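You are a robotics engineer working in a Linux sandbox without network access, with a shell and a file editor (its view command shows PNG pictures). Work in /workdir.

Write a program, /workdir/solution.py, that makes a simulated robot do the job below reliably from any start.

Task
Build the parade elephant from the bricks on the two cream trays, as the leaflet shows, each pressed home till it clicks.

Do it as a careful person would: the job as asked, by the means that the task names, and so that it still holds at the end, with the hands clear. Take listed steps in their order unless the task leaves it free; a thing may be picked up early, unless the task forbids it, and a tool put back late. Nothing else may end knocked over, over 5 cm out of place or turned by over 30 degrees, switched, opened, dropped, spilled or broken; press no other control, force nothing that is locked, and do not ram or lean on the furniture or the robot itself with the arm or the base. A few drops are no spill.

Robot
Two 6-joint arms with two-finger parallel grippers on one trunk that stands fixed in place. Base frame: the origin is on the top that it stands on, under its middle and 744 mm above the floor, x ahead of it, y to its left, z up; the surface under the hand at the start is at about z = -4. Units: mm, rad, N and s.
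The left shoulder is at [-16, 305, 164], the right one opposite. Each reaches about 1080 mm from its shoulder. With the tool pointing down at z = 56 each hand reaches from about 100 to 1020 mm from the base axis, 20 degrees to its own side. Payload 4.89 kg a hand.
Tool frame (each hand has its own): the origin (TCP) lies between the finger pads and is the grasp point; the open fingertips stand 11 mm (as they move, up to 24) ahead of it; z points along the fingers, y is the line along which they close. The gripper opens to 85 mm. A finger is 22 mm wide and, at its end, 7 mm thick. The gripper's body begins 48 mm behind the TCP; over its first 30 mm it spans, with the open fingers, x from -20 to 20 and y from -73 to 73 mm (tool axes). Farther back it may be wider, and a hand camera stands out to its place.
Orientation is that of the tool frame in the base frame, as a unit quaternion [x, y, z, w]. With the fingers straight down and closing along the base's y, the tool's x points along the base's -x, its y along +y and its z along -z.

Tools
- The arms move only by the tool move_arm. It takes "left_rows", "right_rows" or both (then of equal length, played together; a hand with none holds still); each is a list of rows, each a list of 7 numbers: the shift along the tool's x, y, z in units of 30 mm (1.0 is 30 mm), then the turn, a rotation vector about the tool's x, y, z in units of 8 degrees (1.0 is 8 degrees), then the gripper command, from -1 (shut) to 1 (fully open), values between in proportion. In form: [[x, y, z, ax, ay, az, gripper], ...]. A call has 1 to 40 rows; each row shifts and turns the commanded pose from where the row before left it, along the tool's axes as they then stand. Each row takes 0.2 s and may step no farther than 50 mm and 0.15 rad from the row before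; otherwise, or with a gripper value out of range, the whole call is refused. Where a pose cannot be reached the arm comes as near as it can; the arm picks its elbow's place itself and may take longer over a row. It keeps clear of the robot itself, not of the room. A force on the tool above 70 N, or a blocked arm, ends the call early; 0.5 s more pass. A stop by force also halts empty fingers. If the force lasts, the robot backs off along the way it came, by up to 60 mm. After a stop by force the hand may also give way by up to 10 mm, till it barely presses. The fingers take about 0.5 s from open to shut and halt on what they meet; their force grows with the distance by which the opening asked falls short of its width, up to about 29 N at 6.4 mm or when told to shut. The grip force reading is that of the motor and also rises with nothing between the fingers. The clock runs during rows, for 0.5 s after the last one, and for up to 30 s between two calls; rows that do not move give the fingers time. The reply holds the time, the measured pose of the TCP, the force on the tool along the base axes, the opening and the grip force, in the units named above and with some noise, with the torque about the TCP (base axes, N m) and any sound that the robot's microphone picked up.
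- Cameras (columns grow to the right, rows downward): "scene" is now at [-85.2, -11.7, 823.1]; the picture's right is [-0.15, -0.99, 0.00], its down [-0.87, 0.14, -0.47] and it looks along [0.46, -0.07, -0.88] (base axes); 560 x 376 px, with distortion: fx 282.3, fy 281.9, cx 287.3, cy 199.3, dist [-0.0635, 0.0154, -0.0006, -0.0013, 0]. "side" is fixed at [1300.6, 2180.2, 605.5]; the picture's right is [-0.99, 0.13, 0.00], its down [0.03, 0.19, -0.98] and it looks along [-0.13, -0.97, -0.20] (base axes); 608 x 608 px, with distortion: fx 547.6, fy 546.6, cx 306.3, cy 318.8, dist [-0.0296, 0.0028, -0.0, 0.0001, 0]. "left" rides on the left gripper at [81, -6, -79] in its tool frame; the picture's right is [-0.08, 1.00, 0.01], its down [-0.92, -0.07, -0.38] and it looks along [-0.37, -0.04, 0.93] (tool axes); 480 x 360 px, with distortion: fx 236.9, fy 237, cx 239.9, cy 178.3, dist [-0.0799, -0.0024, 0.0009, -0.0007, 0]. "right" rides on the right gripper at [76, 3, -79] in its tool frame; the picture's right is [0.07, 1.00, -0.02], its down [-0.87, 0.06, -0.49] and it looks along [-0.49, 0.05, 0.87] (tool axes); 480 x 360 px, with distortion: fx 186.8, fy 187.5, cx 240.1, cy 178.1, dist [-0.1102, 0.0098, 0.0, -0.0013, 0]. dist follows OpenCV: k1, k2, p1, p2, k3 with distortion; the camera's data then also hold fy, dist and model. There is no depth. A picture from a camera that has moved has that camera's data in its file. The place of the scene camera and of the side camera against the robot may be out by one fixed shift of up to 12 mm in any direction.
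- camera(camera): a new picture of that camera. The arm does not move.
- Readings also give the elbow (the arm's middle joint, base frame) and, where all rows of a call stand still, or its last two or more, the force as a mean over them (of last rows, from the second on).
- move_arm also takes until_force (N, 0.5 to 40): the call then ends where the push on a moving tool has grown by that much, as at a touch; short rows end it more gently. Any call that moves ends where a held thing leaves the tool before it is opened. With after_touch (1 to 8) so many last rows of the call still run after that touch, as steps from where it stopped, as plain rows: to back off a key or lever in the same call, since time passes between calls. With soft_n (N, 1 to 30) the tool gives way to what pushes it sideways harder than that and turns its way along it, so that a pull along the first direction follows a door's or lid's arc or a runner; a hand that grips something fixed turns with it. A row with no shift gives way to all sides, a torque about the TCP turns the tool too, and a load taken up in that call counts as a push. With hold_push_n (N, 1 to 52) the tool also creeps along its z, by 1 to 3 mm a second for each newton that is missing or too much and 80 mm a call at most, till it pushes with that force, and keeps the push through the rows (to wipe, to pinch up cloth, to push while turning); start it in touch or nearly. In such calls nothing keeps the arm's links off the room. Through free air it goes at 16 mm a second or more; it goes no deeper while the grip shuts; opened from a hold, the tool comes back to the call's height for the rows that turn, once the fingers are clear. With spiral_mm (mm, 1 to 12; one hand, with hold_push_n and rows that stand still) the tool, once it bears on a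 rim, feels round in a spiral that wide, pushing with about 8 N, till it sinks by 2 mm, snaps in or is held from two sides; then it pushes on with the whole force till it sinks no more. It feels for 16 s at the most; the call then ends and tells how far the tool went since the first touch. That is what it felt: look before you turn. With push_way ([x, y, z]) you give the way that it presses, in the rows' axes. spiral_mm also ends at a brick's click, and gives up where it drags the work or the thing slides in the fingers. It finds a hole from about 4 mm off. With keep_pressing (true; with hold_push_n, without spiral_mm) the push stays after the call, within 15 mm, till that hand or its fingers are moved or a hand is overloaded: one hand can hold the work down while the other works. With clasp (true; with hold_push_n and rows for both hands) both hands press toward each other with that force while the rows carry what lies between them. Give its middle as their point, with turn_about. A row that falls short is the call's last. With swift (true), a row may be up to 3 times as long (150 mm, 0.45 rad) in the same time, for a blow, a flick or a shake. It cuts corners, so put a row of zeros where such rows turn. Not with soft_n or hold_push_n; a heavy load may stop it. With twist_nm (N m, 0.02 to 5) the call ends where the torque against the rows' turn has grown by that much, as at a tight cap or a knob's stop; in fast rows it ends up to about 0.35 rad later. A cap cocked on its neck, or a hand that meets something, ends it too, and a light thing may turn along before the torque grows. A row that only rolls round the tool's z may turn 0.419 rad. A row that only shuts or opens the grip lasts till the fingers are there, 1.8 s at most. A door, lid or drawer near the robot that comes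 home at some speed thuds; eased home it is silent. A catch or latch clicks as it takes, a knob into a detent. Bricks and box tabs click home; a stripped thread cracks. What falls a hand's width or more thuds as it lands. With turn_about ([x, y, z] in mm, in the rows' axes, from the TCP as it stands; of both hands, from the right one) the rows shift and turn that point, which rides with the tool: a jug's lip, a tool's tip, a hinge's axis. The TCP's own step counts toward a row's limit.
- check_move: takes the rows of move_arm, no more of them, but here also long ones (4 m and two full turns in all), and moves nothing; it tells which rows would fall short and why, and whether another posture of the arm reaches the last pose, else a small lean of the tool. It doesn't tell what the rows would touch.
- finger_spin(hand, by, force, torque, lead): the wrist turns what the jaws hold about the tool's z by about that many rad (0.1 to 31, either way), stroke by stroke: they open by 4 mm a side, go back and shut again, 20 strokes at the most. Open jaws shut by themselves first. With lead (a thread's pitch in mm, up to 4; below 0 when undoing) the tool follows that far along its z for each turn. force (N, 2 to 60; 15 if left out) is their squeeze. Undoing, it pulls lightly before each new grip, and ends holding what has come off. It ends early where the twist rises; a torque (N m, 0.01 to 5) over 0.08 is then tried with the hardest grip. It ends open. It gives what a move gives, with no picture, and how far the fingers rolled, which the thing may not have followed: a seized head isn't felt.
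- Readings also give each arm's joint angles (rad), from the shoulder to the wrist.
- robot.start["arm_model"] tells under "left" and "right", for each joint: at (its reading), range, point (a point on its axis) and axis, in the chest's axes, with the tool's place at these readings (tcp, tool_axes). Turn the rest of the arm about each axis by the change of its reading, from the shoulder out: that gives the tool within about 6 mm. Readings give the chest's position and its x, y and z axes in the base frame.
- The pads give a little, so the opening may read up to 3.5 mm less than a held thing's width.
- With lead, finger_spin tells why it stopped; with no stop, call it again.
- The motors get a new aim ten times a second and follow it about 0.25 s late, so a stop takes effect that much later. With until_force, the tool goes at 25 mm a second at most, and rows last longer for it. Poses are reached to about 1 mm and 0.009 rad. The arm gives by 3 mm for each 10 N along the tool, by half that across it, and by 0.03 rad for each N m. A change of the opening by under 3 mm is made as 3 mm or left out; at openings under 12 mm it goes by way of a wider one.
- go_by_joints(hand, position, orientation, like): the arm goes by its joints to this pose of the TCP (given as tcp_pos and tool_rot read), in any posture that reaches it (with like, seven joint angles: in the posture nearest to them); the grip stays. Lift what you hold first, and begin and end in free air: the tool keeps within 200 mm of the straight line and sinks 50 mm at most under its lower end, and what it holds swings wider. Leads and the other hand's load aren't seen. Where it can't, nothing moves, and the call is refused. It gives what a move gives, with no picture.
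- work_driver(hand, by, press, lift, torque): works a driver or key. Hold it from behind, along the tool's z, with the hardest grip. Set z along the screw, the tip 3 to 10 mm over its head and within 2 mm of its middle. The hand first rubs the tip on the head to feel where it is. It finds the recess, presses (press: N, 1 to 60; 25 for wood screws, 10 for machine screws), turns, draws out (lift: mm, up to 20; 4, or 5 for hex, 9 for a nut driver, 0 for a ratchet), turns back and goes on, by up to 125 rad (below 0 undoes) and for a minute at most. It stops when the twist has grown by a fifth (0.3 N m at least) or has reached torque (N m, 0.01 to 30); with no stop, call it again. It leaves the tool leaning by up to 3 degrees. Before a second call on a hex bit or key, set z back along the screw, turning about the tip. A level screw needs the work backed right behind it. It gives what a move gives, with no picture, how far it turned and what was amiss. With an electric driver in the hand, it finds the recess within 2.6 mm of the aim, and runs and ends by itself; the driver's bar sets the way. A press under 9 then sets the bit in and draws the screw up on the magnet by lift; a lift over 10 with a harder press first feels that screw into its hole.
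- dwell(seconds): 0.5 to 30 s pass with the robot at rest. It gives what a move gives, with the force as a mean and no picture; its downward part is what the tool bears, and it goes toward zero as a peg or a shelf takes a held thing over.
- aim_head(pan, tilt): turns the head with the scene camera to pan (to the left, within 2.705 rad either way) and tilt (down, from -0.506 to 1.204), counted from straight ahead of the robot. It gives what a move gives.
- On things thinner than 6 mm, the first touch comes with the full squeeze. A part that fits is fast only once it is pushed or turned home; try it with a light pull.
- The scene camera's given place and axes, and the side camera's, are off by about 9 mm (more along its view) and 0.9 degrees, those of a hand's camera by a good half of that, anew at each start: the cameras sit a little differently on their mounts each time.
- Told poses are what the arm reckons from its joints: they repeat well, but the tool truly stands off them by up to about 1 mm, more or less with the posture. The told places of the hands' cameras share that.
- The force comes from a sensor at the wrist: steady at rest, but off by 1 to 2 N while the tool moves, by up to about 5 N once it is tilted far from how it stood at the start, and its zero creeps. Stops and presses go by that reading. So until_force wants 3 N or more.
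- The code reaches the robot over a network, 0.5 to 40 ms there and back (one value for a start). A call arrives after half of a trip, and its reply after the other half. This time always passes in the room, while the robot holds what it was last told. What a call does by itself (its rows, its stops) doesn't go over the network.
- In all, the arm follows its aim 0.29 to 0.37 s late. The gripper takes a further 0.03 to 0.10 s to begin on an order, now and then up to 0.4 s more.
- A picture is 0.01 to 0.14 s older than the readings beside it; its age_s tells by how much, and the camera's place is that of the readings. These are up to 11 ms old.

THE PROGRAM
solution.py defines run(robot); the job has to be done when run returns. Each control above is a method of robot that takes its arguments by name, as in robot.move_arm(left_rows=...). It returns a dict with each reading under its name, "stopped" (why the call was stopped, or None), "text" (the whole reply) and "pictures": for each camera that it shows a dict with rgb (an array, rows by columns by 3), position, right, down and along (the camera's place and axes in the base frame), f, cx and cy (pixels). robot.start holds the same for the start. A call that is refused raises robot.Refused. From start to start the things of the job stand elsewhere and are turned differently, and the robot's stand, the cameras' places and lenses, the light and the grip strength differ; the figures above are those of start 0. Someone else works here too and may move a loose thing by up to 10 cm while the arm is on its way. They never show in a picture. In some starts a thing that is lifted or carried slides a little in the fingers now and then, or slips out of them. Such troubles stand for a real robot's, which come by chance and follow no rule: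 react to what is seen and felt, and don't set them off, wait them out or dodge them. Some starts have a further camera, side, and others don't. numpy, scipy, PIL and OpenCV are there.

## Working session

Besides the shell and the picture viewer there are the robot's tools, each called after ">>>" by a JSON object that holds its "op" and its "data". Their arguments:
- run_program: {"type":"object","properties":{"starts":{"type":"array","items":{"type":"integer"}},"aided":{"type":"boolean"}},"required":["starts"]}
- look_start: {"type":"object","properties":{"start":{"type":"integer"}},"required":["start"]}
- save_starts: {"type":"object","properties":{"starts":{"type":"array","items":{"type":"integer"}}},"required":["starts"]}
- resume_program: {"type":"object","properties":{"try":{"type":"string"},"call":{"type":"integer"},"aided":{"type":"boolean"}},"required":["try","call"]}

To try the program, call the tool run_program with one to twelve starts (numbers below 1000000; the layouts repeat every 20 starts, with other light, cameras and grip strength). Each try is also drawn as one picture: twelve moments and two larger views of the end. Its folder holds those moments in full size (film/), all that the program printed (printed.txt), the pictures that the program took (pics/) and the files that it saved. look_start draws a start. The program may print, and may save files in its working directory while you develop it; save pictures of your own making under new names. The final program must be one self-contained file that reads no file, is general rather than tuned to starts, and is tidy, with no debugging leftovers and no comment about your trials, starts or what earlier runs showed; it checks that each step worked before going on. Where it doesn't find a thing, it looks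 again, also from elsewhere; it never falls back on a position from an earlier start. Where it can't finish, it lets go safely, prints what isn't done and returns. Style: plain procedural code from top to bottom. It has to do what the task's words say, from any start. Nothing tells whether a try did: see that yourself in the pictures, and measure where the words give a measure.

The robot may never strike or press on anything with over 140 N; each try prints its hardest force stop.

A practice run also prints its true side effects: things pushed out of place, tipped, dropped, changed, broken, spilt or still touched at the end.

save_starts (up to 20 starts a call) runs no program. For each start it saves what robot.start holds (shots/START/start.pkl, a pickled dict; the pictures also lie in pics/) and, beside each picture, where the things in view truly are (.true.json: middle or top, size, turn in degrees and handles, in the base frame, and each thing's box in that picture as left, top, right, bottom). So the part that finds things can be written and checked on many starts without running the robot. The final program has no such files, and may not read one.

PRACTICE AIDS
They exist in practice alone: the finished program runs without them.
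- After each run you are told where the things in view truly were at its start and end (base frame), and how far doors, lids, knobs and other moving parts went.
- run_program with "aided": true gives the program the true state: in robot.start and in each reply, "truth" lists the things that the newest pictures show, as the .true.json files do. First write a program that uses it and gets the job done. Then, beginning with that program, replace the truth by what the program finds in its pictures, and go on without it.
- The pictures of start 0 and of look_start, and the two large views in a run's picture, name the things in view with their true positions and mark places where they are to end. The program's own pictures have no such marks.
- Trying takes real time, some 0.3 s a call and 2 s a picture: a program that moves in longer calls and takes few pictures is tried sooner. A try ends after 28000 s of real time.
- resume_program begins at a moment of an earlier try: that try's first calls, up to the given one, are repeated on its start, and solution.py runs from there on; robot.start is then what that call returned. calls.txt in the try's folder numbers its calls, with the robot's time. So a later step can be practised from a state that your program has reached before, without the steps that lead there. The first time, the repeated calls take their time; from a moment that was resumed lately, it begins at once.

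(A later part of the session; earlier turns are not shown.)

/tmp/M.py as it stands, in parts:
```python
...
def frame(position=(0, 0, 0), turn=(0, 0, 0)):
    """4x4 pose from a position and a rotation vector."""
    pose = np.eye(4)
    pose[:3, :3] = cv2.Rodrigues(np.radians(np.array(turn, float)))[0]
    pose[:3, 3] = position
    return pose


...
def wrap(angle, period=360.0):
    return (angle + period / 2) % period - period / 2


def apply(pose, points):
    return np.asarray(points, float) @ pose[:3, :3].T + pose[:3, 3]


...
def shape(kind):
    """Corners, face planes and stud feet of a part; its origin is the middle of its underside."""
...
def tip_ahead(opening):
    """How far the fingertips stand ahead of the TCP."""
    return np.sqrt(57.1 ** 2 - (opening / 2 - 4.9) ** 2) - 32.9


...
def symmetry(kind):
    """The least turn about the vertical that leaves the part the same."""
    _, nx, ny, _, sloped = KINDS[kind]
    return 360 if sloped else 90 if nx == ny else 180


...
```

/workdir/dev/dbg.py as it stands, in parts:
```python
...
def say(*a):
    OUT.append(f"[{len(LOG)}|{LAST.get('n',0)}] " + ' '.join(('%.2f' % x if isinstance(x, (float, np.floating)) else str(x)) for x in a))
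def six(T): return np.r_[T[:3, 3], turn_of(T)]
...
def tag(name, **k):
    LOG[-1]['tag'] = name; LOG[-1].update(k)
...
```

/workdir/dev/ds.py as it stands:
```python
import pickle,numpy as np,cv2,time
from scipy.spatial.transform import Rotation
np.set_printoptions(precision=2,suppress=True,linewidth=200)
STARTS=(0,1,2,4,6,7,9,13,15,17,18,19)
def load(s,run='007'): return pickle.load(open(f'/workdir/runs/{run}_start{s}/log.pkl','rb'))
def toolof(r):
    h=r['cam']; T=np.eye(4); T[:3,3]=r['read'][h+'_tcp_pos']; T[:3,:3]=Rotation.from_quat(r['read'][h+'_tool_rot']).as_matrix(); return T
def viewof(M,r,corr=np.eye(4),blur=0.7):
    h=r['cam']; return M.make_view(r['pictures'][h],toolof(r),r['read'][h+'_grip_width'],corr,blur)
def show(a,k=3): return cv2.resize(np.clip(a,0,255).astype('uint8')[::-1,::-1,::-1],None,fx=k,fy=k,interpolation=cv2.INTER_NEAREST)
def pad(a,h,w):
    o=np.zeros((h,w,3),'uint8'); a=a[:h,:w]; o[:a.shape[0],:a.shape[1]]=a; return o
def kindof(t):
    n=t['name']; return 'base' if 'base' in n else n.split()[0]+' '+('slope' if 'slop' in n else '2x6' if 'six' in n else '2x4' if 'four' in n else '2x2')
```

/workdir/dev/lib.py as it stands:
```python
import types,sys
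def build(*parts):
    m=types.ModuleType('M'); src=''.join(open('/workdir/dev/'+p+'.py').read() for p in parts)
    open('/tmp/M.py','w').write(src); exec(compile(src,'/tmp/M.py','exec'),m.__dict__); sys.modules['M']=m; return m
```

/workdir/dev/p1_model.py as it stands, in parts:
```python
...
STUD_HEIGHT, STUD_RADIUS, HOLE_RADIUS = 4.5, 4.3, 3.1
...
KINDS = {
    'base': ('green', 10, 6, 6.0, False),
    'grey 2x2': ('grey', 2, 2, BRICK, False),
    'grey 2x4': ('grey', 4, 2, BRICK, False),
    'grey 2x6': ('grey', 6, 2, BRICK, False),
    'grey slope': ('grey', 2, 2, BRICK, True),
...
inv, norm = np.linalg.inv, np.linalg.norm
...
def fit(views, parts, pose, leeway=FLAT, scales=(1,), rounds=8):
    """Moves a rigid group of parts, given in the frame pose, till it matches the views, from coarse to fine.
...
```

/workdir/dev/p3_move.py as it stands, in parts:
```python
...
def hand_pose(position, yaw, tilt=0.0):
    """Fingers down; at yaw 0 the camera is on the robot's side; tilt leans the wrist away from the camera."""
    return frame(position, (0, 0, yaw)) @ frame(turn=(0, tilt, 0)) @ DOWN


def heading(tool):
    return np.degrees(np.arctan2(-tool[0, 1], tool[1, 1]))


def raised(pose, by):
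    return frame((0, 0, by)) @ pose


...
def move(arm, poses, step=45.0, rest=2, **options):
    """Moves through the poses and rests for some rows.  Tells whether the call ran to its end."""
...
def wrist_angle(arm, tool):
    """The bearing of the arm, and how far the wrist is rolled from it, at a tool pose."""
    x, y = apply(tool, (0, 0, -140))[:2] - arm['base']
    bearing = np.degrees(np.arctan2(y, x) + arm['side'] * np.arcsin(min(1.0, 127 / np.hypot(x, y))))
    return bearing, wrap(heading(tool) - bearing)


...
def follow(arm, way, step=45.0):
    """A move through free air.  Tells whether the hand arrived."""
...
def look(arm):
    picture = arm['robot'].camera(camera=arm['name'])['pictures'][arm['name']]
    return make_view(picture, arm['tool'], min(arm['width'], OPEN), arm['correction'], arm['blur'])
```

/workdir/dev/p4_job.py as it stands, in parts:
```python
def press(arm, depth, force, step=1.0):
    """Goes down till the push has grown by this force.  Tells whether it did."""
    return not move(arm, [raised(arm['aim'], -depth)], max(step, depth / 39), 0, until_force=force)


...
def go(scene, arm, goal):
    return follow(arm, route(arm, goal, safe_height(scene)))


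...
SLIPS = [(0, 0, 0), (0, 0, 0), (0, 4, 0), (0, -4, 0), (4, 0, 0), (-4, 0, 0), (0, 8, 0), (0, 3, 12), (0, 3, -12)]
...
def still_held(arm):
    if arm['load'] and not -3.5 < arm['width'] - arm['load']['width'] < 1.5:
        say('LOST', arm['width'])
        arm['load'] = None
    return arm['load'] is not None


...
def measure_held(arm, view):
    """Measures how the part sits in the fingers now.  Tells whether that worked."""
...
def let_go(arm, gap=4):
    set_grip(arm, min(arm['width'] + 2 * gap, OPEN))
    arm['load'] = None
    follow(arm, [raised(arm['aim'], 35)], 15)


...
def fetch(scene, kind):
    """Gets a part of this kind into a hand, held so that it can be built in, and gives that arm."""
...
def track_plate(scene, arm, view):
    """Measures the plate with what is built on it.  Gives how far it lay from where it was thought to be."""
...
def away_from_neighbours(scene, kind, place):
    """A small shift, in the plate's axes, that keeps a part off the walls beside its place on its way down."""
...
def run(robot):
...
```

```bash
cd /workdir && cat dev/p2_find.py dev/p3_move.py
```

```text
# ---------------------------------------------------------------- finding things on a map seen from above

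CELL = 2.0
GRID = np.dstack(np.meshgrid(np.arange(-60, 700, CELL), np.arange(-700, 700, CELL), indexing='ij'))


def top_view(views, level):
    """The views blended into a map at this height, in log colours, and where the map is known."""
    points = np.dstack([GRID, np.full(GRID.shape[:2], level)])
    total, weights = 0.0, 1e-12
    for view in views:
        pixels = project(view, points).astype(np.float32)
        nearness = (300 / norm(points - view['pose'][:3, 3], axis=-1)) ** 6
        weight = cv2.remap(view['free'].astype(np.float32), pixels, None, cv2.INTER_NEAREST) * nearness
        total = total + cv2.remap(view['rgb'], pixels, None, cv2.INTER_LINEAR) * weight[..., None]
        weights = weights + weight
    return np.log(total / weights[..., None] + 5).astype(np.float32), weights > 1e-3


def best_rectangles(evidence, length, width, count):
    """Where the map shows filled rectangles of this size best, as (score up to 1, middle, yaw)."""
    reach = np.ceil(np.hypot(length, width) / 2 / CELL) + 8
    x, y = np.mgrid[-reach:reach + 1, -reach:reach + 1] * CELL
    best, yaws = np.full(evidence.shape, -np.inf), np.zeros(evidence.shape)
    for yaw in range(0, 90 if length == width else 180, 5):
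        c, s = np.cos(np.radians(yaw)), np.sin(np.radians(yaw))
        outside = np.maximum(np.abs(c * x + s * y) - length / 2, np.abs(c * y - s * x) - width / 2)
        pattern = np.clip(0.7 - outside / 2, -0.8, 1) * (outside < 10)
        score = cv2.filter2D(evidence.astype(np.float32), -1, pattern / pattern[pattern > 0].sum())
        yaws[score > best] = yaw
        best = np.maximum(best, score)
    found = []
    for _ in range(count):
        cell = np.unravel_index(best.argmax(), best.shape)
        found.append((best[cell], GRID[cell], yaws[cell]))
        best[norm(GRID - GRID[cell], axis=-1) < 26] = -np.inf
    return found


def find_tray(colours, known, side):
    """Pose and width of the tray on this side of the robot: four bright lines round a square."""
    light = colours.mean(-1)
    ridge = np.clip(light - smooth(light, 2), -0.08, 0.08) * ~grow(~known, 6) * (side * GRID[..., 1] > -100)
    best = {'score': -np.inf}
    for yaw in np.arange(-45, 45, 0.7):
        pose = frame((320, side * 280, 0), (0, 0, yaw))
        cells = apply(pose, np.dstack([*np.mgrid[-190:190, -190:190] * CELL, np.zeros((380, 380))]))
        turned = cv2.remap(ridge, ((cells[..., 1::-1] - GRID[0, 0, ::-1]) / CELL).astype(np.float32), None, cv2.INTER_LINEAR)
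        lines = cv2.blur(turned, (111, 1)), cv2.blur(turned, (1, 111))
        for width in range(128, 150):
            sides = np.array([np.roll(lines[axis], shift, axis) for axis in (0, 1) for shift in (width // 2, -width // 2)])
            score = sides.min(0) + sides.mean(0)
            if score.max() > best['score']:
                middle = cells[np.unravel_index(score.argmax(), score.shape)]
                middle = frame(middle, (0, 0, yaw)) @ frame(np.array([1, 1, 0]) * (width % 2) * CELL / 2)
                best = {'score': score.max(), 'pose': middle, 'width': width * CELL}
    return best


def find_plate(views, parts, level, leeway=FLAT):
    """Pose and likeness of the green plate with these parts on it, wherever it is."""
    colours, known = top_view(views, level + 6)
    red, green, blue = np.moveaxis(smooth(colours, 1), -1, 0)
    evidence = np.where(known, (green > red + 0.25) & (green > blue + 0.15), 0.1)
    _, spot, yaw = best_rectangles(evidence, 10 * PITCH, 6 * PITCH, 1)[0]
    fits = [fit(views, parts, frame((*spot, level), (0, 0, yaw + flip)), leeway, (4, 2, 1)) for flip in (0, 180)[:len(parts)]]
    return max(fits, key=lambda result: result[1])


def tray_depth(tray, points):
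    """How far points lie inside the tray's rim."""
    local = (np.asarray(points)[..., :2] - tray['pose'][:2, 3]) @ tray['pose'][:2, :2]
    return tray['width'] / 2 - np.abs(local).max(-1)


def floor_at(scene, spot):
    return scene['table'] + TRAY_FLOOR * any(tray_depth(tray, spot) > 0 for tray in scene['trays'].values())


def colour_evidence(colours, cream):
    """For each brick colour, how surely (0 to 1) each place has it; cream is the tray's colour in this light."""
    change = smooth(colours, 0.6) - cream
    red, blue, light = change[..., 0] - change[..., 1], change[..., 2] - change[..., 1], change.mean(-1)
    hue = (1 - np.exp(blue)) / np.maximum(np.exp(red) - np.exp(blue), 0.01)
    margins = {
        'grey': [blue - red - 0.3 * light - 0.2, 0.13 - red, red + 0.35, light + 1.7],
        'pink': [red - 0.15, blue - 0.1, blue - 0.4 * red, light + 0.7],
        'red': [red - 0.5, 0.15 - hue, 0.4 * red - blue],
        'orange': [red - 0.35, hue - 0.12, 0.5 - hue],
        'yellow': [-blue - 0.6, hue - 0.43, red - 0.1],
    }
    return {colour: np.clip(0.5 + np.min(margin, 0) / 0.12, 0, 1) for colour, margin in margins.items()}


def look_alikes(kind):
    return [other for other in KINDS if KINDS[other][:3] == KINDS[kind][:3]]


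def symmetry(kind):
    """The least turn about the vertical that leaves the part the same."""
    _, nx, ny, _, sloped = KINDS[kind]
    return 360 if sloped else 90 if nx == ny else 180


def identify(views, kinds, pose):
    """Which of these kinds stands near this pose, and how."""
    best = {'kind': kinds[0], 'pose': pose, 'likeness': 0.0}
    for number, shift in enumerate([(0, 0), (0, 0), (3, 3), (-3, -3), (3, -3), (-3, 3)]):
        start = best['pose'] @ frame((*shift, 0))
        for kind in kinds:
            for turn in range(0, 360, 90 if symmetry(kind) == 360 else 360):
                found, likeness = fit(views, alone(kind), start @ frame(turn=(0, 0, turn)), FLAT, (1,) if number else (2, 1))
                if likeness > best['likeness']:
                    best = {'kind': kind, 'pose': found, 'likeness': likeness}
        if number and best['likeness'] > 0.75:
            break
    return best


def cells_near(points, margin):
    """The map cells within a margin of the points' outline."""
    edges = ConvexHull(np.asarray(points)[:, :2]).equations
    return (GRID @ edges[:, :2].T + edges[:, 2]).max(-1) < margin


def corners_of(part):
    return apply(part['pose'], shape(part['kind'])[0])


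def find_parts(scene, evidence, wanted):
    """The likeliest places of the wanted parts, by colour and size; the large ones are sought first."""
    parts, left = [], np.ones(GRID.shape[:2])
    for kind in sorted({look_alikes(kind)[0] for kind in wanted}, key=lambda kind: (-KINDS[kind][1], kind)):
        colour, nx, ny = KINDS[kind][:3]
        count = sum(other in look_alikes(kind) for other in wanted)
        for score, spot, yaw in best_rectangles(evidence[colour] * left, nx * PITCH + 2, ny * PITCH + 2, count):
            if score > 0.3:
                parts.append({'kind': kind, 'pose': frame((*spot, floor_at(scene, spot)), (0, 0, yaw)), 'likeness': 0.0})
                left[cells_near(corners_of(parts[-1]), 4)] = 0
    return parts

# ---------------------------------------------------------------- moving an arm

DOWN = np.diag([-1.0, 1, -1, 1])
OPEN = 85.0
ARM_FOOT, POST = 100.0, 52.0


def hand_pose(position, yaw, tilt=0.0):
    """Fingers down; at yaw 0 the camera is on the robot's side; tilt leans the wrist away from the camera."""
    return frame(position, (0, 0, yaw)) @ frame(turn=(0, tilt, 0)) @ DOWN


def heading(tool):
    return np.degrees(np.arctan2(-tool[0, 1], tool[1, 1]))


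def raised(pose, by):
    return frame((0, 0, by)) @ pose


def note(arm, reply):
    name = arm['name']
    arm['tool'] = frame(reply[name + '_tcp_pos'], Rotation.from_quat(reply[name + '_tool_rot']).as_rotvec(degrees=True))
    arm['width'], arm['force'] = reply[name + '_grip_width'], np.array(reply[name + '_contact_force'])
    arm['clicks'] += str(reply.get('heard')).count('click')


def make_arm(robot, name):
    shoulder = np.array(robot.start['arm_model'][name]['point'][0][:2])
    arm = {'robot': robot, 'name': name, 'base': shoulder, 'side': np.sign(shoulder[1]), 'clicks': 0,
           'correction': np.eye(4), 'blur': 0.8, 'opening': OPEN, 'load': None}
    note(arm, robot.start)
    arm['aim'] = arm['tool']
    return arm


def rows_through(arm, poses, step, angle):
    rows, start = [], arm['aim']
    for goal in poses:
        shift, turn = goal[:3, 3] - start[:3, 3], turn_of(inv(start) @ goal)
        count = max(1, int(np.ceil(max(norm(shift) / step, norm(turn) / angle))))
        for i in range(count):
            axes = (start @ frame(turn=turn * i / count))[:3, :3]
            rows.append(np.r_[axes.T @ shift / count / 30, turn / count / 8, arm['opening'] / 42.5 - 1].tolist())
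        start = goal
    return rows


def move(arm, poses, step=45.0, rest=2, **options):
    """Moves through the poses and rests for some rows.  Tells whether the call ran to its end."""
    start = arm['aim']
    rows = rows_through(arm, list(poses) + list(poses[-1:]) * rest, step, 8.0)
    for first in range(0, len(rows), 40):
        reply = arm['robot'].move_arm(**{arm['name'] + '_rows': rows[first:first + 40]}, **options)
        note(arm, reply)
        if reply['stopped']:
            arm['aim'] = arm['tool']
            if 'until_force' in options:
                way = (poses[-1] - start)[:3, 3] / norm((poses[-1] - start)[:3, 3])
                arm['aim'] = frame(way * (way @ (arm['tool'] - start)[:3, 3])) @ start
            return False
    arm['aim'] = poses[-1]
    return True


def set_grip(arm, opening):
    arm['opening'] = opening
    move(arm, [arm['aim']], rest=0)


def in_reach(arm, poses):
    try:
        text = arm['robot'].check_move(**{arm['name'] + '_rows': rows_through(arm, poses, 150.0, 45.0)})['text']
    except arm['robot'].Refused:
        return False
    return 'fall short' not in text


def wrist_angle(arm, tool):
    """The bearing of the arm, and how far the wrist is rolled from it, at a tool pose."""
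    x, y = apply(tool, (0, 0, -140))[:2] - arm['base']
    bearing = np.degrees(np.arctan2(y, x) + arm['side'] * np.arcsin(min(1.0, 127 / np.hypot(x, y))))
    return bearing, wrap(heading(tool) - bearing)


def in_the_open(arm, pose):
    """The pose shifted to where the hand can turn clear of the robot."""
    spot = np.array([max(pose[0, 3], 240), pose[1, 3]]) - arm['base']
    spot = arm['base'] + spot * max(1.0, 330 / norm(spot))
    return frame((*(spot - pose[:2, 3]), 0)) @ pose


def across(arm, start, goal):
    """Poses from start to goal that roll the wrist the way its range allows."""
    yaws = [sum(wrist_angle(arm, pose)) for pose in (start, goal)]
    leans = [frame(turn=(0, 0, -yaw)) @ frame(turn=turn_of(pose)) for yaw, pose in zip(yaws, (start, goal))]
    shares = np.linspace(0, 1, int(abs(yaws[1] - yaws[0]) / 40) + 2)[1:]
    return [frame(start[:3, 3] * (1 - t) + goal[:3, 3] * t, (0, 0, yaws[0] * (1 - t) + yaws[1] * t))
            @ leans[0] @ frame(turn=turn_of(inv(leans[0]) @ leans[1]) * t) for t in shares]


def route(arm, goal, height, then=()):
    """A way up to a safe height, across and down to the goal, or None if it or what follows is out of reach."""
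    up, over = (raised(pose, max(0.0, height - pose[2, 3])) for pose in (arm['aim'], goal))
    out, back = in_the_open(arm, up), in_the_open(arm, over)
    for way in ([up, *across(arm, up, over), goal], [up, out, *across(arm, out, back), over, goal]):
        if in_reach(arm, way + list(then)):
            return way
    return None


def follow(arm, way, step=45.0):
    """A move through free air.  Tells whether the hand arrived."""
    if way is None:
        return False
    move(arm, way, step)
    miss = inv(arm['aim']) @ arm['tool']
    share = 0.3 if norm(miss[:3, 3]) < 1.5 and norm(turn_of(miss)) < 0.8 else 1.0
    arm['aim'] = arm['aim'] @ frame(miss[:3, 3] * share, turn_of(miss) * share)
    miss = inv(way[-1]) @ arm['tool']
    return norm(miss[:3, 3]) < 5 and norm(turn_of(miss)) < 2


def look(arm):
    picture = arm['robot'].camera(camera=arm['name'])['pictures'][arm['name']]
    return make_view(picture, arm['tool'], min(arm['width'], OPEN), arm['correction'], arm['blur'])
```

```bash
cd /workdir && cat dev/p4_job.py dev/dbg.py dev/mk.sh
```

```text
def press(arm, depth, force, step=1.0):
    """Goes down till the push has grown by this force.  Tells whether it did."""
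    return not move(arm, [raised(arm['aim'], -depth)], max(step, depth / 39), 0, until_force=force)


# ---------------------------------------------------------------- getting to know the table

# TCP x, y (toward the arm's side), yaw, tilt
SURVEY = [(380, 80, 0, 15), (200, 170, -20, 30), (250, 300, 0, 30), (380, 370, 0, 15), (440, 240, 0, 5)]
# yaw from the arm's bearing, height, tilt, how far the TCP stands beyond the plate's middle
CALIBRATION = [(0, 180, 0, 30), (-120, 100, 0, 45), (-40, 70, 15, 55), (40, 150, 0, 40), (120, 90, 0, 45)]
ALIKE = 0.6


def safe_height(scene):
    """A height of the TCP at which the fingers and what they hold pass over everything."""
    return scene['table'] + 70 + max(place[2, 3] for _, place in scene['built'])


def go(scene, arm, goal):
    return follow(arm, route(arm, goal, safe_height(scene)))


def park(arm):
    spot = hand_pose((400, arm['side'] * 500, 320), 0)
    if norm(arm['aim'] - spot) > 10 and not follow(arm, route(arm, spot, 320)):
        arm['robot'].go_by_joints(hand=arm['name'], position=spot[:3, 3].tolist(), orientation=[0, 1, 0, 0])
        arm['aim'] = spot
        follow(arm, [spot])


def take_turn(scene, arm):
    """Clears the other arm away; heights are from now on those that this arm has felt."""
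    for other in scene['arms']:
        if other is not arm:
            park(other)
    scene['table'] = arm.get('table', scene['table'])


def survey_pose(arm, number):
    """The poses that overlook an arm's side; each further round of them stands a little elsewhere."""
    x, y, yaw, tilt = SURVEY[number % len(SURVEY)]
    shift = (0, 35, -35)[number // len(SURVEY) % 3]
    return hand_pose((x + abs(shift) / 2, arm['side'] * y + shift, 240), arm['side'] * yaw + shift / 3, tilt)


def seek_plate(scene, arm, leeway=FLAT):
    """Finds the plate from above, trying one outlook after the other."""
    for number in (0, 5, 10, 1, 4, 6):
        if go(scene, arm, survey_pose(arm, number)):
            pose, likeness = find_plate([beside_held(arm, look(arm))], scene['built'], scene['table'], leeway)
            say('seek plate', six(pose), likeness)
            if likeness > ALIKE:
                scene['plate'] = frame((*pose[:2, 3], scene['table']), (0, 0, yaw_of(pose)))
                return
    raise RuntimeError('the base plate is not to be seen')


def solve_mount(sightings, level=None):
    """The camera's correction and the plate's pose that explain all sightings, and the error left in pixels."""
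    studs = shape('base')[2][::7]
    first = sightings[0][1]

    def errors(x):
        terms = [x[:3] / 30, x[3:6] / 3, [0 if level is None else 10 * (x[8] - level)]]
        for view, seen in sightings:
            plate = frame(x[6:9], (0, 0, x[9] + 180 * round((yaw_of(seen) - yaw_of(first)) / 180)))
            corrected = dict(view, pose=view['told'] @ frame(x[:3], x[3:6]))
            terms.append((project(corrected, apply(plate, studs)) - project(view, apply(seen, studs))).ravel())
        return np.concatenate(terms)

    result = least_squares(errors, np.r_[np.zeros(6), first[:3, 3], yaw_of(first)])
    x = result.x
    return frame(x[:3], x[3:6]), frame(x[6:9], (0, 0, x[9])), np.sqrt(np.mean(result.fun ** 2))


def calibrate(scene, arm):
    """Learns how the hand's camera sits and blurs from views of the plate, and the table's height by touch."""
    take_turn(scene, arm)
    for _ in range(4):
        arm['opening'] = OPEN
        seek_plate(scene, arm, LEVEL)
        middle = scene['plate'][:3, 3]
        bearing = wrist_angle(arm, hand_pose(middle, 0))[0]
        sightings = []
        for yaw, height, tilt, beyond in CALIBRATION:
            spot = apply(frame(middle, (0, 0, bearing + yaw)), (beyond, 0, height))
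            if go(scene, arm, hand_pose(spot, bearing + yaw, tilt)):
                view = look(arm)
                pose = find_plate([view], scene['built'], scene['table'], LEVEL)[0]
                arm['blur'] = view['blur'] = max((0.5, 0.65, 0.8, 1.0, 1.2), key=lambda blur: mismatch(
                    dict(view, blur=blur), [('base', pose)], pose)[2])
                pose, likeness = fit([view], scene['built'], pose, FREE)
                if likeness > ALIKE:
                    sightings.append((view, pose))
        if len(sightings) < 3:
            continue
        _, plate, error = solve_mount(sightings)
        say('calib', len(sightings), error, six(plate))
        arm['opening'] = 32
        if error > 0.6 or not go(scene, arm, hand_pose(plate[:3, 3] + (0, 0, 48), bearing + wrap(yaw_of(plate) + 45 - bearing, 90))):
            continue
        touched = press(arm, 22, 4, 1.5)
        level = arm['tool'][2, 3] - tip_ahead(arm['width']) - KINDS['base'][3] - STUD_HEIGHT
        follow(arm, [raised(arm['aim'], 50)])
        if touched and abs(level - plate[2, 3]) < 7:
            arm['correction'], scene['plate'], _ = solve_mount(sightings, level)
            arm['table'] = scene['table'] = level
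            say('calibrated', six(arm['correction']), level, arm['blur'])
            return
    raise RuntimeError(f"the {arm['name']} camera could not be calibrated")


def survey(scene):
    """Maps the trays and the parts that are not yet built in."""
    evidence = {}
    for arm in reversed(scene['arms']):
        take_turn(scene, arm)
        arm['opening'] = OPEN
        first = scene['surveys'] * len(SURVEY)
        views = [look(arm) for number in range(first, first + len(SURVEY)) if go(scene, arm, survey_pose(arm, number))]
        if not views:
            raise RuntimeError(f"the {arm['name']} arm cannot overlook its tray")
        pose, likeness = find_plate(views[:1], scene['built'], scene['table'])
        if likeness > ALIKE:
            scene['plate'] = pose
        views = [without(view, placed(scene['plate'], scene['built'][1:])) for view in views]
        colours, known = top_view(views, scene['table'] + TRAY_RIM)
        tray = scene['trays'][arm['name']] = find_tray(colours, known, arm['side'])
        arm['cream'] = np.median(colours[known & (tray_depth(tray, GRID) > 10)], 0)
        evidence[arm['name']] = {colour: sure * known for colour, sure in colour_evidence(colours, arm['cream']).items()}
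    corners = [apply(tray['pose'], box((-0.5, 0.5), (-0.5, 0.5), [0]) * tray['width']) for tray in scene['trays'].values()]
    area = cells_near(np.vstack(corners + [box([30], (-300, 300), [0])]), 20 + 20 * min(scene['surveys'], 4))
    for arm in scene['arms']:
        area &= np.abs(GRID - arm['base']).max(-1) > ARM_FOOT
    area &= norm(GRID, axis=-1) > POST
    for spot in scene['false spots']:
        area &= norm(GRID - spot, axis=-1) > 20
    on_left = GRID[..., 1] > scene['plate'][1, 3]
    evidence = {colour: np.where(on_left, evidence['left'][colour], sure) * area for colour, sure in evidence['right'].items()}
    scene['loose'] = find_parts(scene, evidence, [entry[1] for entry in LEAFLET[len(scene['built']) - 1:]])
    scene['surveys'] += 1
    say('SURVEY', [(p['kind'], p['pose'][:2, 3].round().tolist()) for p in scene['loose']])


def inspect(scene, arm, part):
    """Looks at a part and its neighbours from close by.  Tells whether it is there."""
    spot = part['pose'][:2, 3]
    arm['opening'] = OPEN
    outward = np.degrees(np.arctan2(*(spot - arm['base'])[::-1]))
    looks = 0
    for yaw, beyond, height, tilt in [(0, 35, 85, 0), (outward, 55, 80, 15), (outward, 80, 95, 30), (outward - 20, 100, 110, 40)]:
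        over = apply(frame((*spot, scene['table']), (0, 0, yaw)), (beyond, 0, height))
        if norm(over[:2] - scene['plate'][:2, 3]) < 170:
            over[2] = max(over[2], safe_height(scene) - 20)
        if looks == 2 or not go(scene, arm, hand_pose(over, yaw, tilt)):
            continue
        view, looks = look(arm), looks + 1
        for other in scene['loose']:
            if other is part or (not other['likeness'] and norm(other['pose'][:2, 3] - spot) < 80):
                pose = raised(other['pose'], floor_at(scene, other['pose'][:2, 3]) - other['pose'][2, 3])
                found = identify([view], look_alikes(other['kind']), pose)
                say('inspect' if other is part else '  beside', found['kind'], six(found['pose'])[[0, 1, 5]], found['likeness'])
                if found['likeness'] > ALIKE:
                    other.update(found)
                else:
                    other['likeness'] = 0.0
        tag('inspect', part=dict(part))
        if part['likeness']:
            return True
    return False


# ---------------------------------------------------------------- taking parts

# how the hand may lean at a grasp: about the line along which it closes, and across that line
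LEANS = [(0, 0), (15, 0), (30, 0), (45, 0), (-15, 0), (-25, 0), (30, 12), (30, -12), (45, 12), (45, -12)]
# where to seek a part that has slid in the fingers: along the tool's x and z, and turned about its y
SLIPS = [(0, 0, 0), (0, 0, 0), (0, 4, 0), (0, -4, 0), (4, 0, 0), (-4, 0, 0), (0, 8, 0), (0, 3, 12), (0, 3, -12)]


def along_edges(corners):
    """Points along the lines between all pairs of corners."""
    pairs = np.array(list(itertools.combinations(corners, 2)))
    return np.vstack([np.linspace(a, b, int(norm(b - a) / 2.5) + 2) for a, b in pairs])


def with_studs(kind):
    """Corners of the hull round a part and its studs."""
    corners, _, studs = shape(kind)
    low, high = studs[0] - STUD_RADIUS, studs[-1] + STUD_RADIUS
    return np.vstack([corners, box((low[0], high[0]), (low[1], high[1]), [studs[0, 2] + STUD_HEIGHT])])


def obstacles(scene, ignored=None):
    """Points on everything that stands on the table."""
    parts = [(part['kind'], part['pose']) for part in scene['loose'] if part is not ignored]
    points = [apply(pose, along_edges(with_studs(kind))) for kind, pose in parts + placed(scene['plate'], scene['built'])]
    for tray in scene['trays'].values():
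        half = tray['width'] / 2
        side = box(np.arange(-half, half, 2), (half - 2, half + 2), scene['table'] + np.array([TRAY_FLOOR + 3, TRAY_RIM]))
        points += [apply(tray['pose'] @ frame(turn=(0, 0, turn)), side) for turn in range(0, 360, 90)]
    return np.vstack(points)


def room_round(solids, pose, points):
    """The least distance of the points from these solids, given by their planes in the frame pose."""
    local = apply(inv(pose), points[norm(points[:, :2] - pose[:2, 3], axis=1) < 60 + points[:, 2]])
    return min((local @ planes[:, :3].T + planes[:, 3]).max(1).min(initial=50) for planes in solids)


@functools.cache
def hand_planes(opening):
    return [planes_of(solid) for solid in gripper_solids(opening) + [CAMERA_BOX, WRIST_BOX]]


def grasps_of(scene, arm, part):
    """The ways to take a part with room for the fingers, the best first."""
    kind, pose = part['kind'], part['pose']
    _, nx, ny, height, sloped = KINDS[kind]
    points = obstacles(scene, part)
    points = points[norm(points[:, :2] - pose[:2, 3], axis=1) < 120 + points[:, 2]]
    grasps = []
    for turn in range(0, 360, 90):
        length, width = (ny * PITCH, nx * PITCH) if turn % 180 else (nx * PITCH, ny * PITCH)
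        yaw = wrap(yaw_of(pose) + turn)
        if width > 70 or (abs(yaw) > 110 and pose[0, 3] > 280):
            continue
        shifts = {0, -4, 4, 8 - length / 2, length / 2 - 8, 16 - length / 2, length / 2 - 16}
        depths = (1.2,) if height < 10 or (sloped and turn % 180) else (6.5, 10.5)
        for shift, depth, gap, (tilt, roll) in itertools.product(shifts, depths, (5, 2.5), LEANS):
            lift = depth + 11 * abs(np.sin(np.radians(tilt))) + (width / 2 + 12) * abs(np.sin(np.radians(roll)))
            tool = (pose @ frame((0, 0, lift), (0, 0, turn)) @ frame((shift - 5 * np.sin(np.radians(tilt)), 0, 0), (roll, 0, 0))
                    @ hand_pose((0, 0, 0), 0, tilt) @ frame((0, 0, -tip_ahead(width))))
            if norm(apply(tool, (0, 0, -140))[:2] - arm['base']) < 170:
                continue
            room = room_round(hand_planes(width + 2 * gap), tool, points)
            direct = not (tilt or roll) and abs(shift) <= 4 - 4 * sloped and (turn % 180 == 0 or symmetry(kind) == 90)
            cost = (8 * (not direct) + abs(shift) / 4 + (depth > 10) + 2 * (gap < 5) + (abs(tilt) + 5 * abs(roll)) / 10
                    + 6 * (sloped and turn % 180 > 0) + abs(yaw) / 180 + 2 * max(0, 3 - room))
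            if room > 0.8:
                grasps.append({'tool': tool, 'opening': width + 2 * gap, 'width': width, 'direct': direct, 'cost': cost,
                               'turn': turn if symmetry(kind) == 90 else 0, 'dbg': (turn, shift, depth, gap, tilt, roll, round(room, 1))})
    return sorted(grasps, key=lambda grasp: grasp['cost'])


def take(scene, arm, part):
    """Takes the part in the best way that the arm reaches.  Gives that grasp, or None if there is none."""
    for grasp in grasps_of(scene, arm, part)[:150]:
        way = route(arm, raised(grasp['tool'], 25), safe_height(scene), [grasp['tool']])
        if way:
            break
    else:
        return None
    say('grasp', grasp['dbg'], grasp['direct'])
    arm['opening'] = grasp['opening']
    if follow(arm, way):
        pose, likeness = fit([look(arm)], alone(part['kind']), part['pose'])
        tag('pre')
        say('  pre', six(inv(part['pose']) @ pose), likeness)
        if likeness > 0.45 and norm(pose[:2, 3] - part['pose'][:2, 3]) < 3 and not press(arm, 25, 5, 3):
            move(arm, [arm['aim']], rest=0)
            set_grip(arm, 0)
            arm['load'] = {'kind': part['kind'], 'width': grasp['width'],
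                           'pose': inv(arm['tool']) @ part['pose'] @ frame(turn=(0, 0, grasp['turn']))}
            say('  gripped', arm['width'], six(inv(grasp['tool']) @ arm['tool']))
            if not still_held(arm):
                set_grip(arm, grasp['opening'])
        else:
            say('  NOT TAKEN', six(inv(grasp['tool']) @ arm['tool']))
    follow(arm, [raised(arm['aim'], 40)], 15)
    part['likeness'] = 0.0
    if still_held(arm):
        scene['loose'] = [other for other in scene['loose'] if other is not part]
    return grasp


def still_held(arm):
    if arm['load'] and not -3.5 < arm['width'] - arm['load']['width'] < 1.5:
        say('LOST', arm['width'])
        arm['load'] = None
    return arm['load'] is not None


def beside_held(arm, view):
    return without(view, [(arm['load']['kind'], view['tool'] @ arm['load']['pose'])]) if arm['load'] else view


def measure_held(arm, view):
    """Measures how the part sits in the fingers now.  Tells whether that worked."""
    load = arm['load']
    middle = frame(apply(load['pose'], (0, 0, KINDS[load['kind']][3] / 2)))
    parts = [(load['kind'], inv(middle) @ load['pose'])]
    best, likeness = None, 0.0
    for number, (x, z, pitch) in enumerate(SLIPS):
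        result = fit([view], parts, view['tool'] @ middle @ frame((x, 0, z), (0, pitch, 0)), (5, 5, 5, 0.1, 5, 1), (2, 1) if number else (1,))
        if result[1] > likeness:
            best, likeness = result
        if likeness > 0.7:
            break
    say('  held', number, six(inv(view['tool'] @ middle) @ best), likeness)
    if likeness > 0.5:
        load['pose'] = inv(view['tool']) @ best @ parts[0][1]
    return likeness > 0.5


def let_go(arm, gap=4):
    set_grip(arm, min(arm['width'] + 2 * gap, OPEN))
    arm['load'] = None
    follow(arm, [raised(arm['aim'], 35)], 15)


def set_down(scene, arm):
    """Stands the held part upright on a free spot of a tray, where it is easy to take."""
    kind = arm['load']['kind']
    follow(arm, [raised(arm['aim'], 20)])
    measure_held(arm, look(arm))
    tag('carry')
    if not still_held(arm):
        return
    points = obstacles(scene)
    tray = scene['trays'][arm['name']]
    spots = GRID[::5, ::5][(tray_depth(tray, GRID[::5, ::5]) > 25) & (norm(GRID[::5, ::5] - arm['base'], axis=-1) > 275)]
    spots = sorted(spots, key=lambda spot: -norm(points[:, :2] - spot, axis=1).min())
    options = []
    for spot, yaw in itertools.product(spots[:30], range(0, 360, 20)):
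        pose = frame((*spot, floor_at(scene, spot)), (0, 0, yaw))
        tool = pose @ inv(arm['load']['pose'])
        again = pose @ hand_pose((0, 0, 24), 0)
        room = min(room_round([planes_of(with_studs(kind))], pose, points), room_round(hand_planes(42), again, points),
                   room_round(hand_planes(arm['load']['width'] + 8), tool, points))
        if abs(heading(tool)) < 70:
            options.append((abs(heading(tool)) / 30 - min(room, 12), pose, tool))
    for cost, pose, tool in sorted(options, key=lambda option: option[0])[:40]:
        if follow(arm, route(arm, raised(tool, 30), safe_height(scene), [tool])):
            say('set down', six(pose), cost)
            follow(arm, [raised(tool, 8)], 10)
            press(arm, 14, 3)
            let_go(arm)
            scene['loose'].append({'kind': kind, 'pose': pose, 'likeness': ALIKE})
            return
    raise RuntimeError(f'there is no room to put the {kind} down')


def fetch(scene, kind):
    """Gets a part of this kind into a hand, held so that it can be built in, and gives that arm."""
    for _ in range(25):
        parts = [part for part in scene['loose'] if part['kind'] == kind or (part['kind'] in look_alikes(kind) and not part['likeness'])]
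        if not parts:
            survey(scene)
            continue
        part = min(parts, key=lambda part: part.get('tries', 0) - (part['likeness'] > 0) / 2 - part['pose'][0, 3] / 2000)
        part['tries'] = part.get('tries', 0) + 1
        arm = min(scene['arms'], key=lambda arm: norm(part['pose'][:2, 3] - scene['trays'][arm['name']]['pose'][:2, 3]))
        take_turn(scene, arm)
        if not inspect(scene, arm, part):
            scene['false spots'].append(part['pose'][:2, 3])
            survey(scene)
        elif part['kind'] == kind:
            grasp = take(scene, arm, part)
            if grasp is None:
                say('NO GRASP')
            elif arm['load'] and grasp['direct']:
                return arm
            elif arm['load']:
                set_down(scene, arm)
    raise RuntimeError(f'no {kind} could be taken')


# ---------------------------------------------------------------- building


def track_plate(scene, arm, view):
    """Measures the plate with what is built on it.  Gives how far it lay from where it was thought to be."""
    before = raised(scene['plate'], scene['table'] - scene['plate'][2, 3])
    view = beside_held(arm, view)
    scene['plate'], likeness = fit([view], scene['built'], before, FLAT, (4, 2, 1))
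    say('  plate', six(inv(before) @ scene['plate'])[[0, 1, 5]], likeness)
    if likeness < 0.55:
        seek_plate(scene, arm)
        return np.inf
    return norm(apply(scene['plate'], shape('base')[0]) - apply(before, shape('base')[0]), axis=1).max()


def away_from_neighbours(scene, kind, place):
    """A small shift, in the plate's axes, that keeps a part off the walls beside its place on its way down."""
    own = apply(place, shape(kind)[0])
    shift = np.zeros(3)
    for other, pose in scene['built']:
        corners = apply(pose, shape(other)[0])
        gaps = np.maximum(corners.min(0) - own.max(0), own.min(0) - corners.max(0))[:2]
        if abs(pose[2, 3] - place[2, 3]) < 1 and gaps.max() < 1:
            shift[gaps.argmax()] = 2 * np.sign((place - pose)[gaps.argmax(), 3])
    return frame(shift)


def seat(scene, arm, place):
    """Sets the held part on its place and presses it.  Tells whether it clicked."""
    kind = arm['load']['kind']
    places = [place @ frame(turn=(0, 0, turn)) for turn in (0, 180)[:1 + (symmetry(kind) < 360)]]
    place = min(places, key=lambda place: abs(wrist_angle(arm, scene['plate'] @ place @ inv(arm['load']['pose']))[1]))
    aside = away_from_neighbours(scene, kind, place)

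    def over(height, shift=np.eye(4)):
        return raised(scene['plate'] @ shift @ place @ inv(arm['load']['pose']), height)

    def err():
        return six(inv(scene['plate'] @ place) @ arm['tool'] @ arm['load']['pose'])

    for attempt in range(6):
        if not go(scene, arm, over(40)):
            raise RuntimeError('the place is out of reach')
        if not still_held(arm):
            return False
        view = look(arm)
        tag('hover', load=dict(arm['load']), P=scene['plate'], built=list(scene['built']), place=place, table=scene['table'])
        if not measure_held(arm, view) or track_plate(scene, arm, view) > 6:
            continue
        follow(arm, [over(30, aside), over(10, aside)], 10)
        view = look(arm)
        tag('near', load=dict(arm['load']), P=scene['plate'], built=list(scene['built']), place=place, table=scene['table'])
        if not measure_held(arm, view) or track_plate(scene, arm, view) > 3:
            continue
        follow(arm, [over(12), over(6.5)], 3)
        e0 = err()
        clicks = arm['clicks']
        stopped = press(arm, 22, 24)
        say('  PRESS', kind, attempt, 'above', e0, 'after', err(), stopped, arm['clicks'] - clicks)
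        view = look(arm)
        tag('pressed', load=dict(arm['load']), P=scene['plate'], built=list(scene['built']), place=place, table=scene['table'])
        measure_held(arm, view)
        track_plate(scene, arm, view)
        say('  seen after', err())
        if arm['clicks'] > clicks:
            let_go(arm)
            return True
    raise RuntimeError('no click')


def run(robot):
    scene = {'arms': [make_arm(robot, 'left'), make_arm(robot, 'right')], 'table': 0.0, 'built': alone('base'),
             'trays': {}, 'surveys': 0, 'false spots': []}
    for arm in scene['arms']:
        park(arm)
    for arm in scene['arms']:
        calibrate(scene, arm)
    survey(scene)
    for step, kind, x, y, layer, turn in LEAFLET:
        say('=====', step, kind, x, y, layer)
        place = frame((x * PITCH, y * PITCH, KINDS['base'][3] + layer * BRICK), (0, 0, turn))
        for _ in range(4):
            if seat(scene, fetch(scene, kind), place):
                break
        scene['built'].append((kind, place))
    for arm in scene['arms']:
        park(arm)

# ---- debugging wrapper (not part of the final program)
import pickle, traceback, time as _time
np.set_printoptions(precision=2, suppress=True, linewidth=200)
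LOG, OUT, LAST = [], [], {}
def say(*a):
    OUT.append(f"[{len(LOG)}|{LAST.get('n',0)}] " + ' '.join(('%.2f' % x if isinstance(x, (float, np.floating)) else str(x)) for x in a))
def six(T): return np.r_[T[:3, 3], turn_of(T)]
class Spy:
    def __init__(s, r): s.r = r; s.start = r.start; s.Refused = r.Refused; LAST['read'] = r.start; LAST['n'] = 0
    def check_move(s, **k): LAST['n'] += 1; return s.r.check_move(**k)
    def move_arm(s, **k):
        LAST['n'] += 1
        r = s.r.move_arm(**k); LAST['read'] = r
        if r.get('heard'): say('HEARD', r['heard'])
        if r['stopped'] and 'until_force' not in k: say('STOPPED', r['stopped'][:250])
        return r
    def camera(s, camera):
        LAST['n'] += 1
        r = s.r.camera(camera=camera); LAST['truth'] = r.get('truth')
        LOG.append(dict(r, cam=camera, tag='', n=LAST['n'], read={k: v for k, v in LAST['read'].items() if k not in ('pictures', 'arm_model', 'truth', 'text')}))
        return r
_look = look
def look(arm):
    v = _look(arm); LOG[-1]['corr'] = arm['correction']; LOG[-1]['blur'] = arm['blur']; v['id'] = len(LOG) - 1; return v
def tag(name, **k):
    LOG[-1]['tag'] = name; LOG[-1].update(k)
_run = run
def run(robot):
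    t = _time.process_time()
    try: _run(Spy(robot))
    except Exception: say(traceback.format_exc()); print(traceback.format_exc()[-600:])
    say('END time', LAST['read']['time'], 'cpu', _time.process_time() - t)
    pickle.dump(LOG, open('log.pkl', 'wb')); open('out.txt', 'w').write('\n'.join(OUT) + '\n')
#!/bin/sh
cd /workdir; cat dev/p1_model.py dev/p2_find.py dev/p3_move.py dev/p4_job.py dev/dbg.py > solution.py; python3 -c "import solution"
```

```bash
cd /workdir && grep -E "held|PRESS|seen after|HEARD|=====" runs/010_start4/out.txt | head -50; cat dev/ov.py; cat dev/tr.py
```

```text
[22|82] ===== 2 grey 2x2 -3 0 0
[25|95]   held 0 [-0.12 -0.53  0.07 -0.01 -0.67  0.22] 0.71
[26|97]   held 8 [ 0.87  0.15 -0.81  0.05 -0.25  0.24] 0.69
[26|99]   PRESS grey 2x2 0 above [ 0.12 -0.04  6.35  0.1   0.1  -0.09] after [ 0.09 -0.46  5.25  0.08 -0.01 -0.09] True 0
[27|100]   held 8 [-0.33 -0.08 -0.11  0.06 -0.53 -0.2 ] 0.64
[27|100]   seen after [ 0.56 -0.44  5.35  0.02 -0.55  0.09]
[28|103]   held 0 [-0.83 -0.33  0.96 -0.01  0.83 -0.11] 0.70
[29|105]   held 8 [ 0.6   0.31 -0.96 -0.   -0.6   0.17] 0.68
[29|107] HEARD click
[29|107]   PRESS grey 2x2 1 above [ 0.65  0.47  7.05  0.19 -0.12  0.01] after [ 0.38 -0.61  1.35 -0.08 -0.29  0.02] True 1
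[30|108]   held 8 [-0.13 -0.29  0.18 -0.    0.14 -0.  ] 0.62
[30|108]   seen after [-0.39 -0.04  1.17 -0.08 -0.15  0.19]
[30|109] HEARD pop
[30|110] ===== 2 grey 2x2 1 0 0
[33|123]   held 0 [-0.55  0.33 -0.45  0.02 -0.87  0.6 ] 0.83
[34|125]   held 0 [ 0.25 -0.18 -0.28  0.    0.06 -0.18] 0.70
[34|127] HEARD click
[34|127]   PRESS grey 2x2 0 above [ 0.12 -0.48  6.14 -0.13  0.05  0.01] after [ 0.22 -0.93  1.14  0.05 -0.23  0.01] True 1
[35|128]   held 8 [ 0.24  0.2  -0.23  0.    0.12  0.16] 0.68
[35|128]   seen after [-0.23 -0.1   1.37  0.04 -0.1   0.01]
[35|130] ===== 2 grey 2x2 4 0 0
[38|145]   held 0 [-0.71  0.4   0.86  0.02 -2.46  0.49] 0.82
[39|147]   held 0 [ 0.04 -0.13 -0.21 -0.    0.36 -0.25] 0.83
[39|149]   PRESS grey 2x2 0 above [-0.37 -0.41  7.28 -0.23 -0.05  0.15] after [ 0.36  0.16  0.37 -0.06 -0.32  0.15] True 0
[40|150]   held 0 [ 0.24 -0.21  0.19 -0.02  1.09  0.04] 0.82
[40|150]   seen after [ 0.47 -0.09  0.19 -0.04  0.77 -0.08]
[41|153]   held 0 [ 0.03 -0.04 -0.1  -0.01 -0.19 -0.04] 0.85
    if not measure_held(arm, view) or track_plate(scene, arm, view) > 6:
import sys; sys.path.insert(0,'/workdir/dev')
import lib; M=lib.build('p1_model','p2_find')
from M import *
from ds import *
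from mont import mont
L=pickle.load(open(sys.argv[1]+'/log.pkl','rb')); O=[]; k=int(sys.argv[4]) if len(sys.argv)>4 else 4
for i in eval(sys.argv[3]):
    r=L[i]; v=viewof(M,r,r['corr'],r['blur'])
    parts=[(r['load']['kind'],v['tool']@r['load']['pose'])] if 'load' in r else [(r['part']['kind'],r['part']['pose'])]
    p,l=fit([v],alone(parts[0][0]),parts[0][1],(5,5,5,1,5,1) if 'load' in r else FLAT); parts=[(parts[0][0],p)]
    w=window(v,parts,12); d=paint(v,parts,w)[0]; print(i,l)
    O+=[pad(show(v['rgb'][w],k),400,400),pad(show(d*(0.4+0.6*v['free'][w][...,None]),k),400,400)]
mont(O,int(sys.argv[2]))
import json,glob,collections
def truth(i):
    d={}
    for f in glob.glob(f'/workdir/shots/{i}/pics/*.true.json'):
        for t in json.load(open(f))['things']:
            d[(t['name'],tuple(t['centre']))]=t
    return list(d.values())
if __name__=='__main__':
  for i in range(20):
    T=truth(i)
    c=collections.Counter(t['name'].replace('two-by-','2x').replace(' brick','').replace('two','2').replace('four','4').replace('six','6').replace(' sloped','s') for t in T)
    print(i,len(T),sorted(c.items()))
    for t in T:
        if 'brick' not in t['name'] or t['tilt'] : print('    ',t['name'],t['centre'],t['size'],t['yaw'],t['tilt'],t['foot_top_z'])
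    print('    ',set(tuple(t['size']) for t in T), set(tuple(t['foot_top_z']) for t in T))
```

```bash
cd /workdir && python3 - <<'EOF'
import re
p=open('dev/p3_move.py').read()
p=p.replace("""    arm['clicks'] += str(reply.get('heard')).count('click')
""","""    arm['clicks'] += str(reply.get('heard')).count('click') - str(reply.get('heard')).count('pop')
""")
open('dev/p3_move.py','w').write(p)
s=open('dev/p4_job.py').read()
a=s.index("def measure_held"); b=s.index("def let_go")
s=s[:a]+'''def measure_held(arm, view, sag=5.0):
    """Measures how the part sits in the fingers; sag is how far its height may be off.  Tells whether that worked."""
    load = arm['load']
    middle = frame(apply(load['pose'], (0, 0, KINDS[load['kind']][3] / 2)))
    parts = [(load['kind'], inv(middle) @ load['pose'])]
    best, likeness = None, 0.0
    for number, (x, z, pitch) in enumerate(SLIPS):
        start = view['tool'] @ middle @ frame((x, 0, z * (sag > 1)), (0, pitch, 0))
        result = fit([view], parts, start, (5, 5, sag, 0.1, 5, 1), (2, 1) if number else (1,))
        if result[1] > likeness + 0.02:
            best, likeness = result
        if number and likeness > 0.62:
            break
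    say('  held', number, six(inv(view['tool'] @ middle) @ best), likeness)
    if likeness > 0.5:
        load['pose'] = inv(view['tool']) @ best @ parts[0][1]
    return likeness > 0.5


'''+s[b:]
a=s.index("def seat("); b=s.index("def run(")
s=s[:a]+'''def bearing_spots(scene, kind, place):
    """Where, along its own x, a part rests on those below it."""
    own, spots = shape(kind)[0], set()
    for other, pose in scene['built']:
        corners = apply(inv(place) @ pose, shape(other)[0])
        low, high = np.maximum(corners.min(0), own.min(0)), np.minimum(corners.max(0), own.max(0))
        if abs(corners[:, 2].max()) < 1 and (high - low)[:2].min() > 1:
            spots.add(-6 if KINDS[kind][4] else round((low[0] + high[0]) / 2))
    return sorted(spots)


def seat(scene, arm, place):
    """Sets the held part on its place, presses it in and lets go.  Tells whether that worked."""
    load, kind = arm['load'], arm['load']['kind']
    places = [place @ frame(turn=(0, 0, turn)) for turn in (0, 180)[:1 + (symmetry(kind) < 360)]]
    place = min(places, key=lambda place: abs(wrist_angle(arm, scene['plate'] @ place @ inv(load['pose']))[1]))
    aside = away_from_neighbours(scene, kind, place)

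    def over(height, shift=np.eye(4)):
        return raised(scene['plate'] @ shift @ place @ inv(load['pose']), height)

    def offset():
        return inv(scene['plate'] @ place) @ arm['tool'] @ load['pose']

    def measure(limit, sag=5.0):
        view = look(arm)
        tag('seat', load=dict(load), P=scene['plate'], built=list(scene['built']), place=place, table=scene['table'])
        return still_held(arm) and measure_held(arm, view, sag) and track_plate(scene, arm, view) < limit

    for attempt in range(6):
        if not still_held(arm):
            return False
        if not go(scene, arm, over(40)):
            raise RuntimeError('the place is out of reach')
        if not (measure(6) and follow(arm, [over(30, aside), over(10, aside)], 10) and measure(3)):
            continue
        follow(arm, [over(11), over(7)], 3)
        clicks = arm['clicks']
        for touch in range(6):
            say('  above', six(offset()))
            if not press(arm, 8, 3.5, 0.5) or not still_held(arm):
                break
            say('  touch', six(offset()), arm['clicks'] - clicks)
            if arm['clicks'] == clicks and offset()[2, 3] > 2:
                if offset()[2, 3] > 7.5:
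                    break
                load['pose'] = load['pose'] @ frame((0, 0, ON_STUDS - offset()[2, 3]))
                if not measure(3, 0.02):
                    break
                miss = norm((apply(offset(), shape(kind)[2] * (1, 1, 0)) - shape(kind)[2])[:, :2], axis=1).max()
                say('  miss', miss, six(offset()))
                if miss > 0.6 + 0.1 * touch:
                    follow(arm, [raised(arm['aim'], 4), over(8), over(6.5)], 3)
                    continue
            press(arm, 20, 24)
            say('  PRESS', kind, attempt, touch, six(offset()), arm['clicks'] - clicks)
            if arm['clicks'] == clicks:
                measure(3)
                say('  seen after', six(offset()))
            if arm['clicks'] > clicks or offset()[2, 3] < 2.2:
                move(arm, [raised(arm['aim'], -1.5)], rest=0)
                let_go(arm)
                return True
            follow(arm, [raised(arm['aim'], 4), over(8), over(6.5)], 3)
    raise RuntimeError('no click')


def press_home(scene, arm, kind, place):
    """Presses on the part's studs with the fingertips."""
    arm['opening'] = 9
    for x in bearing_spots(scene, kind, place):
        top = scene['plate'] @ place @ frame((x, 0, KINDS[kind][3] + STUD_HEIGHT + tip_ahead(9)))
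        tool = min((top @ hand_pose((0, 0, 0), yaw) for yaw in (0, 180)), key=lambda tool: abs(wrap(heading(tool) - heading(arm['aim']))))
        follow(arm, [raised(tool, 14)] * 3 + [raised(tool, 4)], 10)
        press(arm, 30, 38, 1.5)
        say('  top', x, six(inv(tool) @ arm['tool']), arm['width'], arm['clicks'])
        follow(arm, [raised(arm['aim'], 14)], 10)


'''+s[b:]
s=s.replace("""            if seat(scene, fetch(scene, kind), place):
                break
""","""            arm = fetch(scene, kind)
            if seat(scene, arm, place):
                press_home(scene, arm, kind, place)
                break
""")
s=s.replace("""# ---------------------------------------------------------------- building

""","""# ---------------------------------------------------------------- building

# how far above its seat a part stands when it first touches the studs
ON_STUDS = 4.3

""")
open('dev/p4_job.py','w').write(s)
EOF
dev/mk.sh
```

```text
(no output)
```

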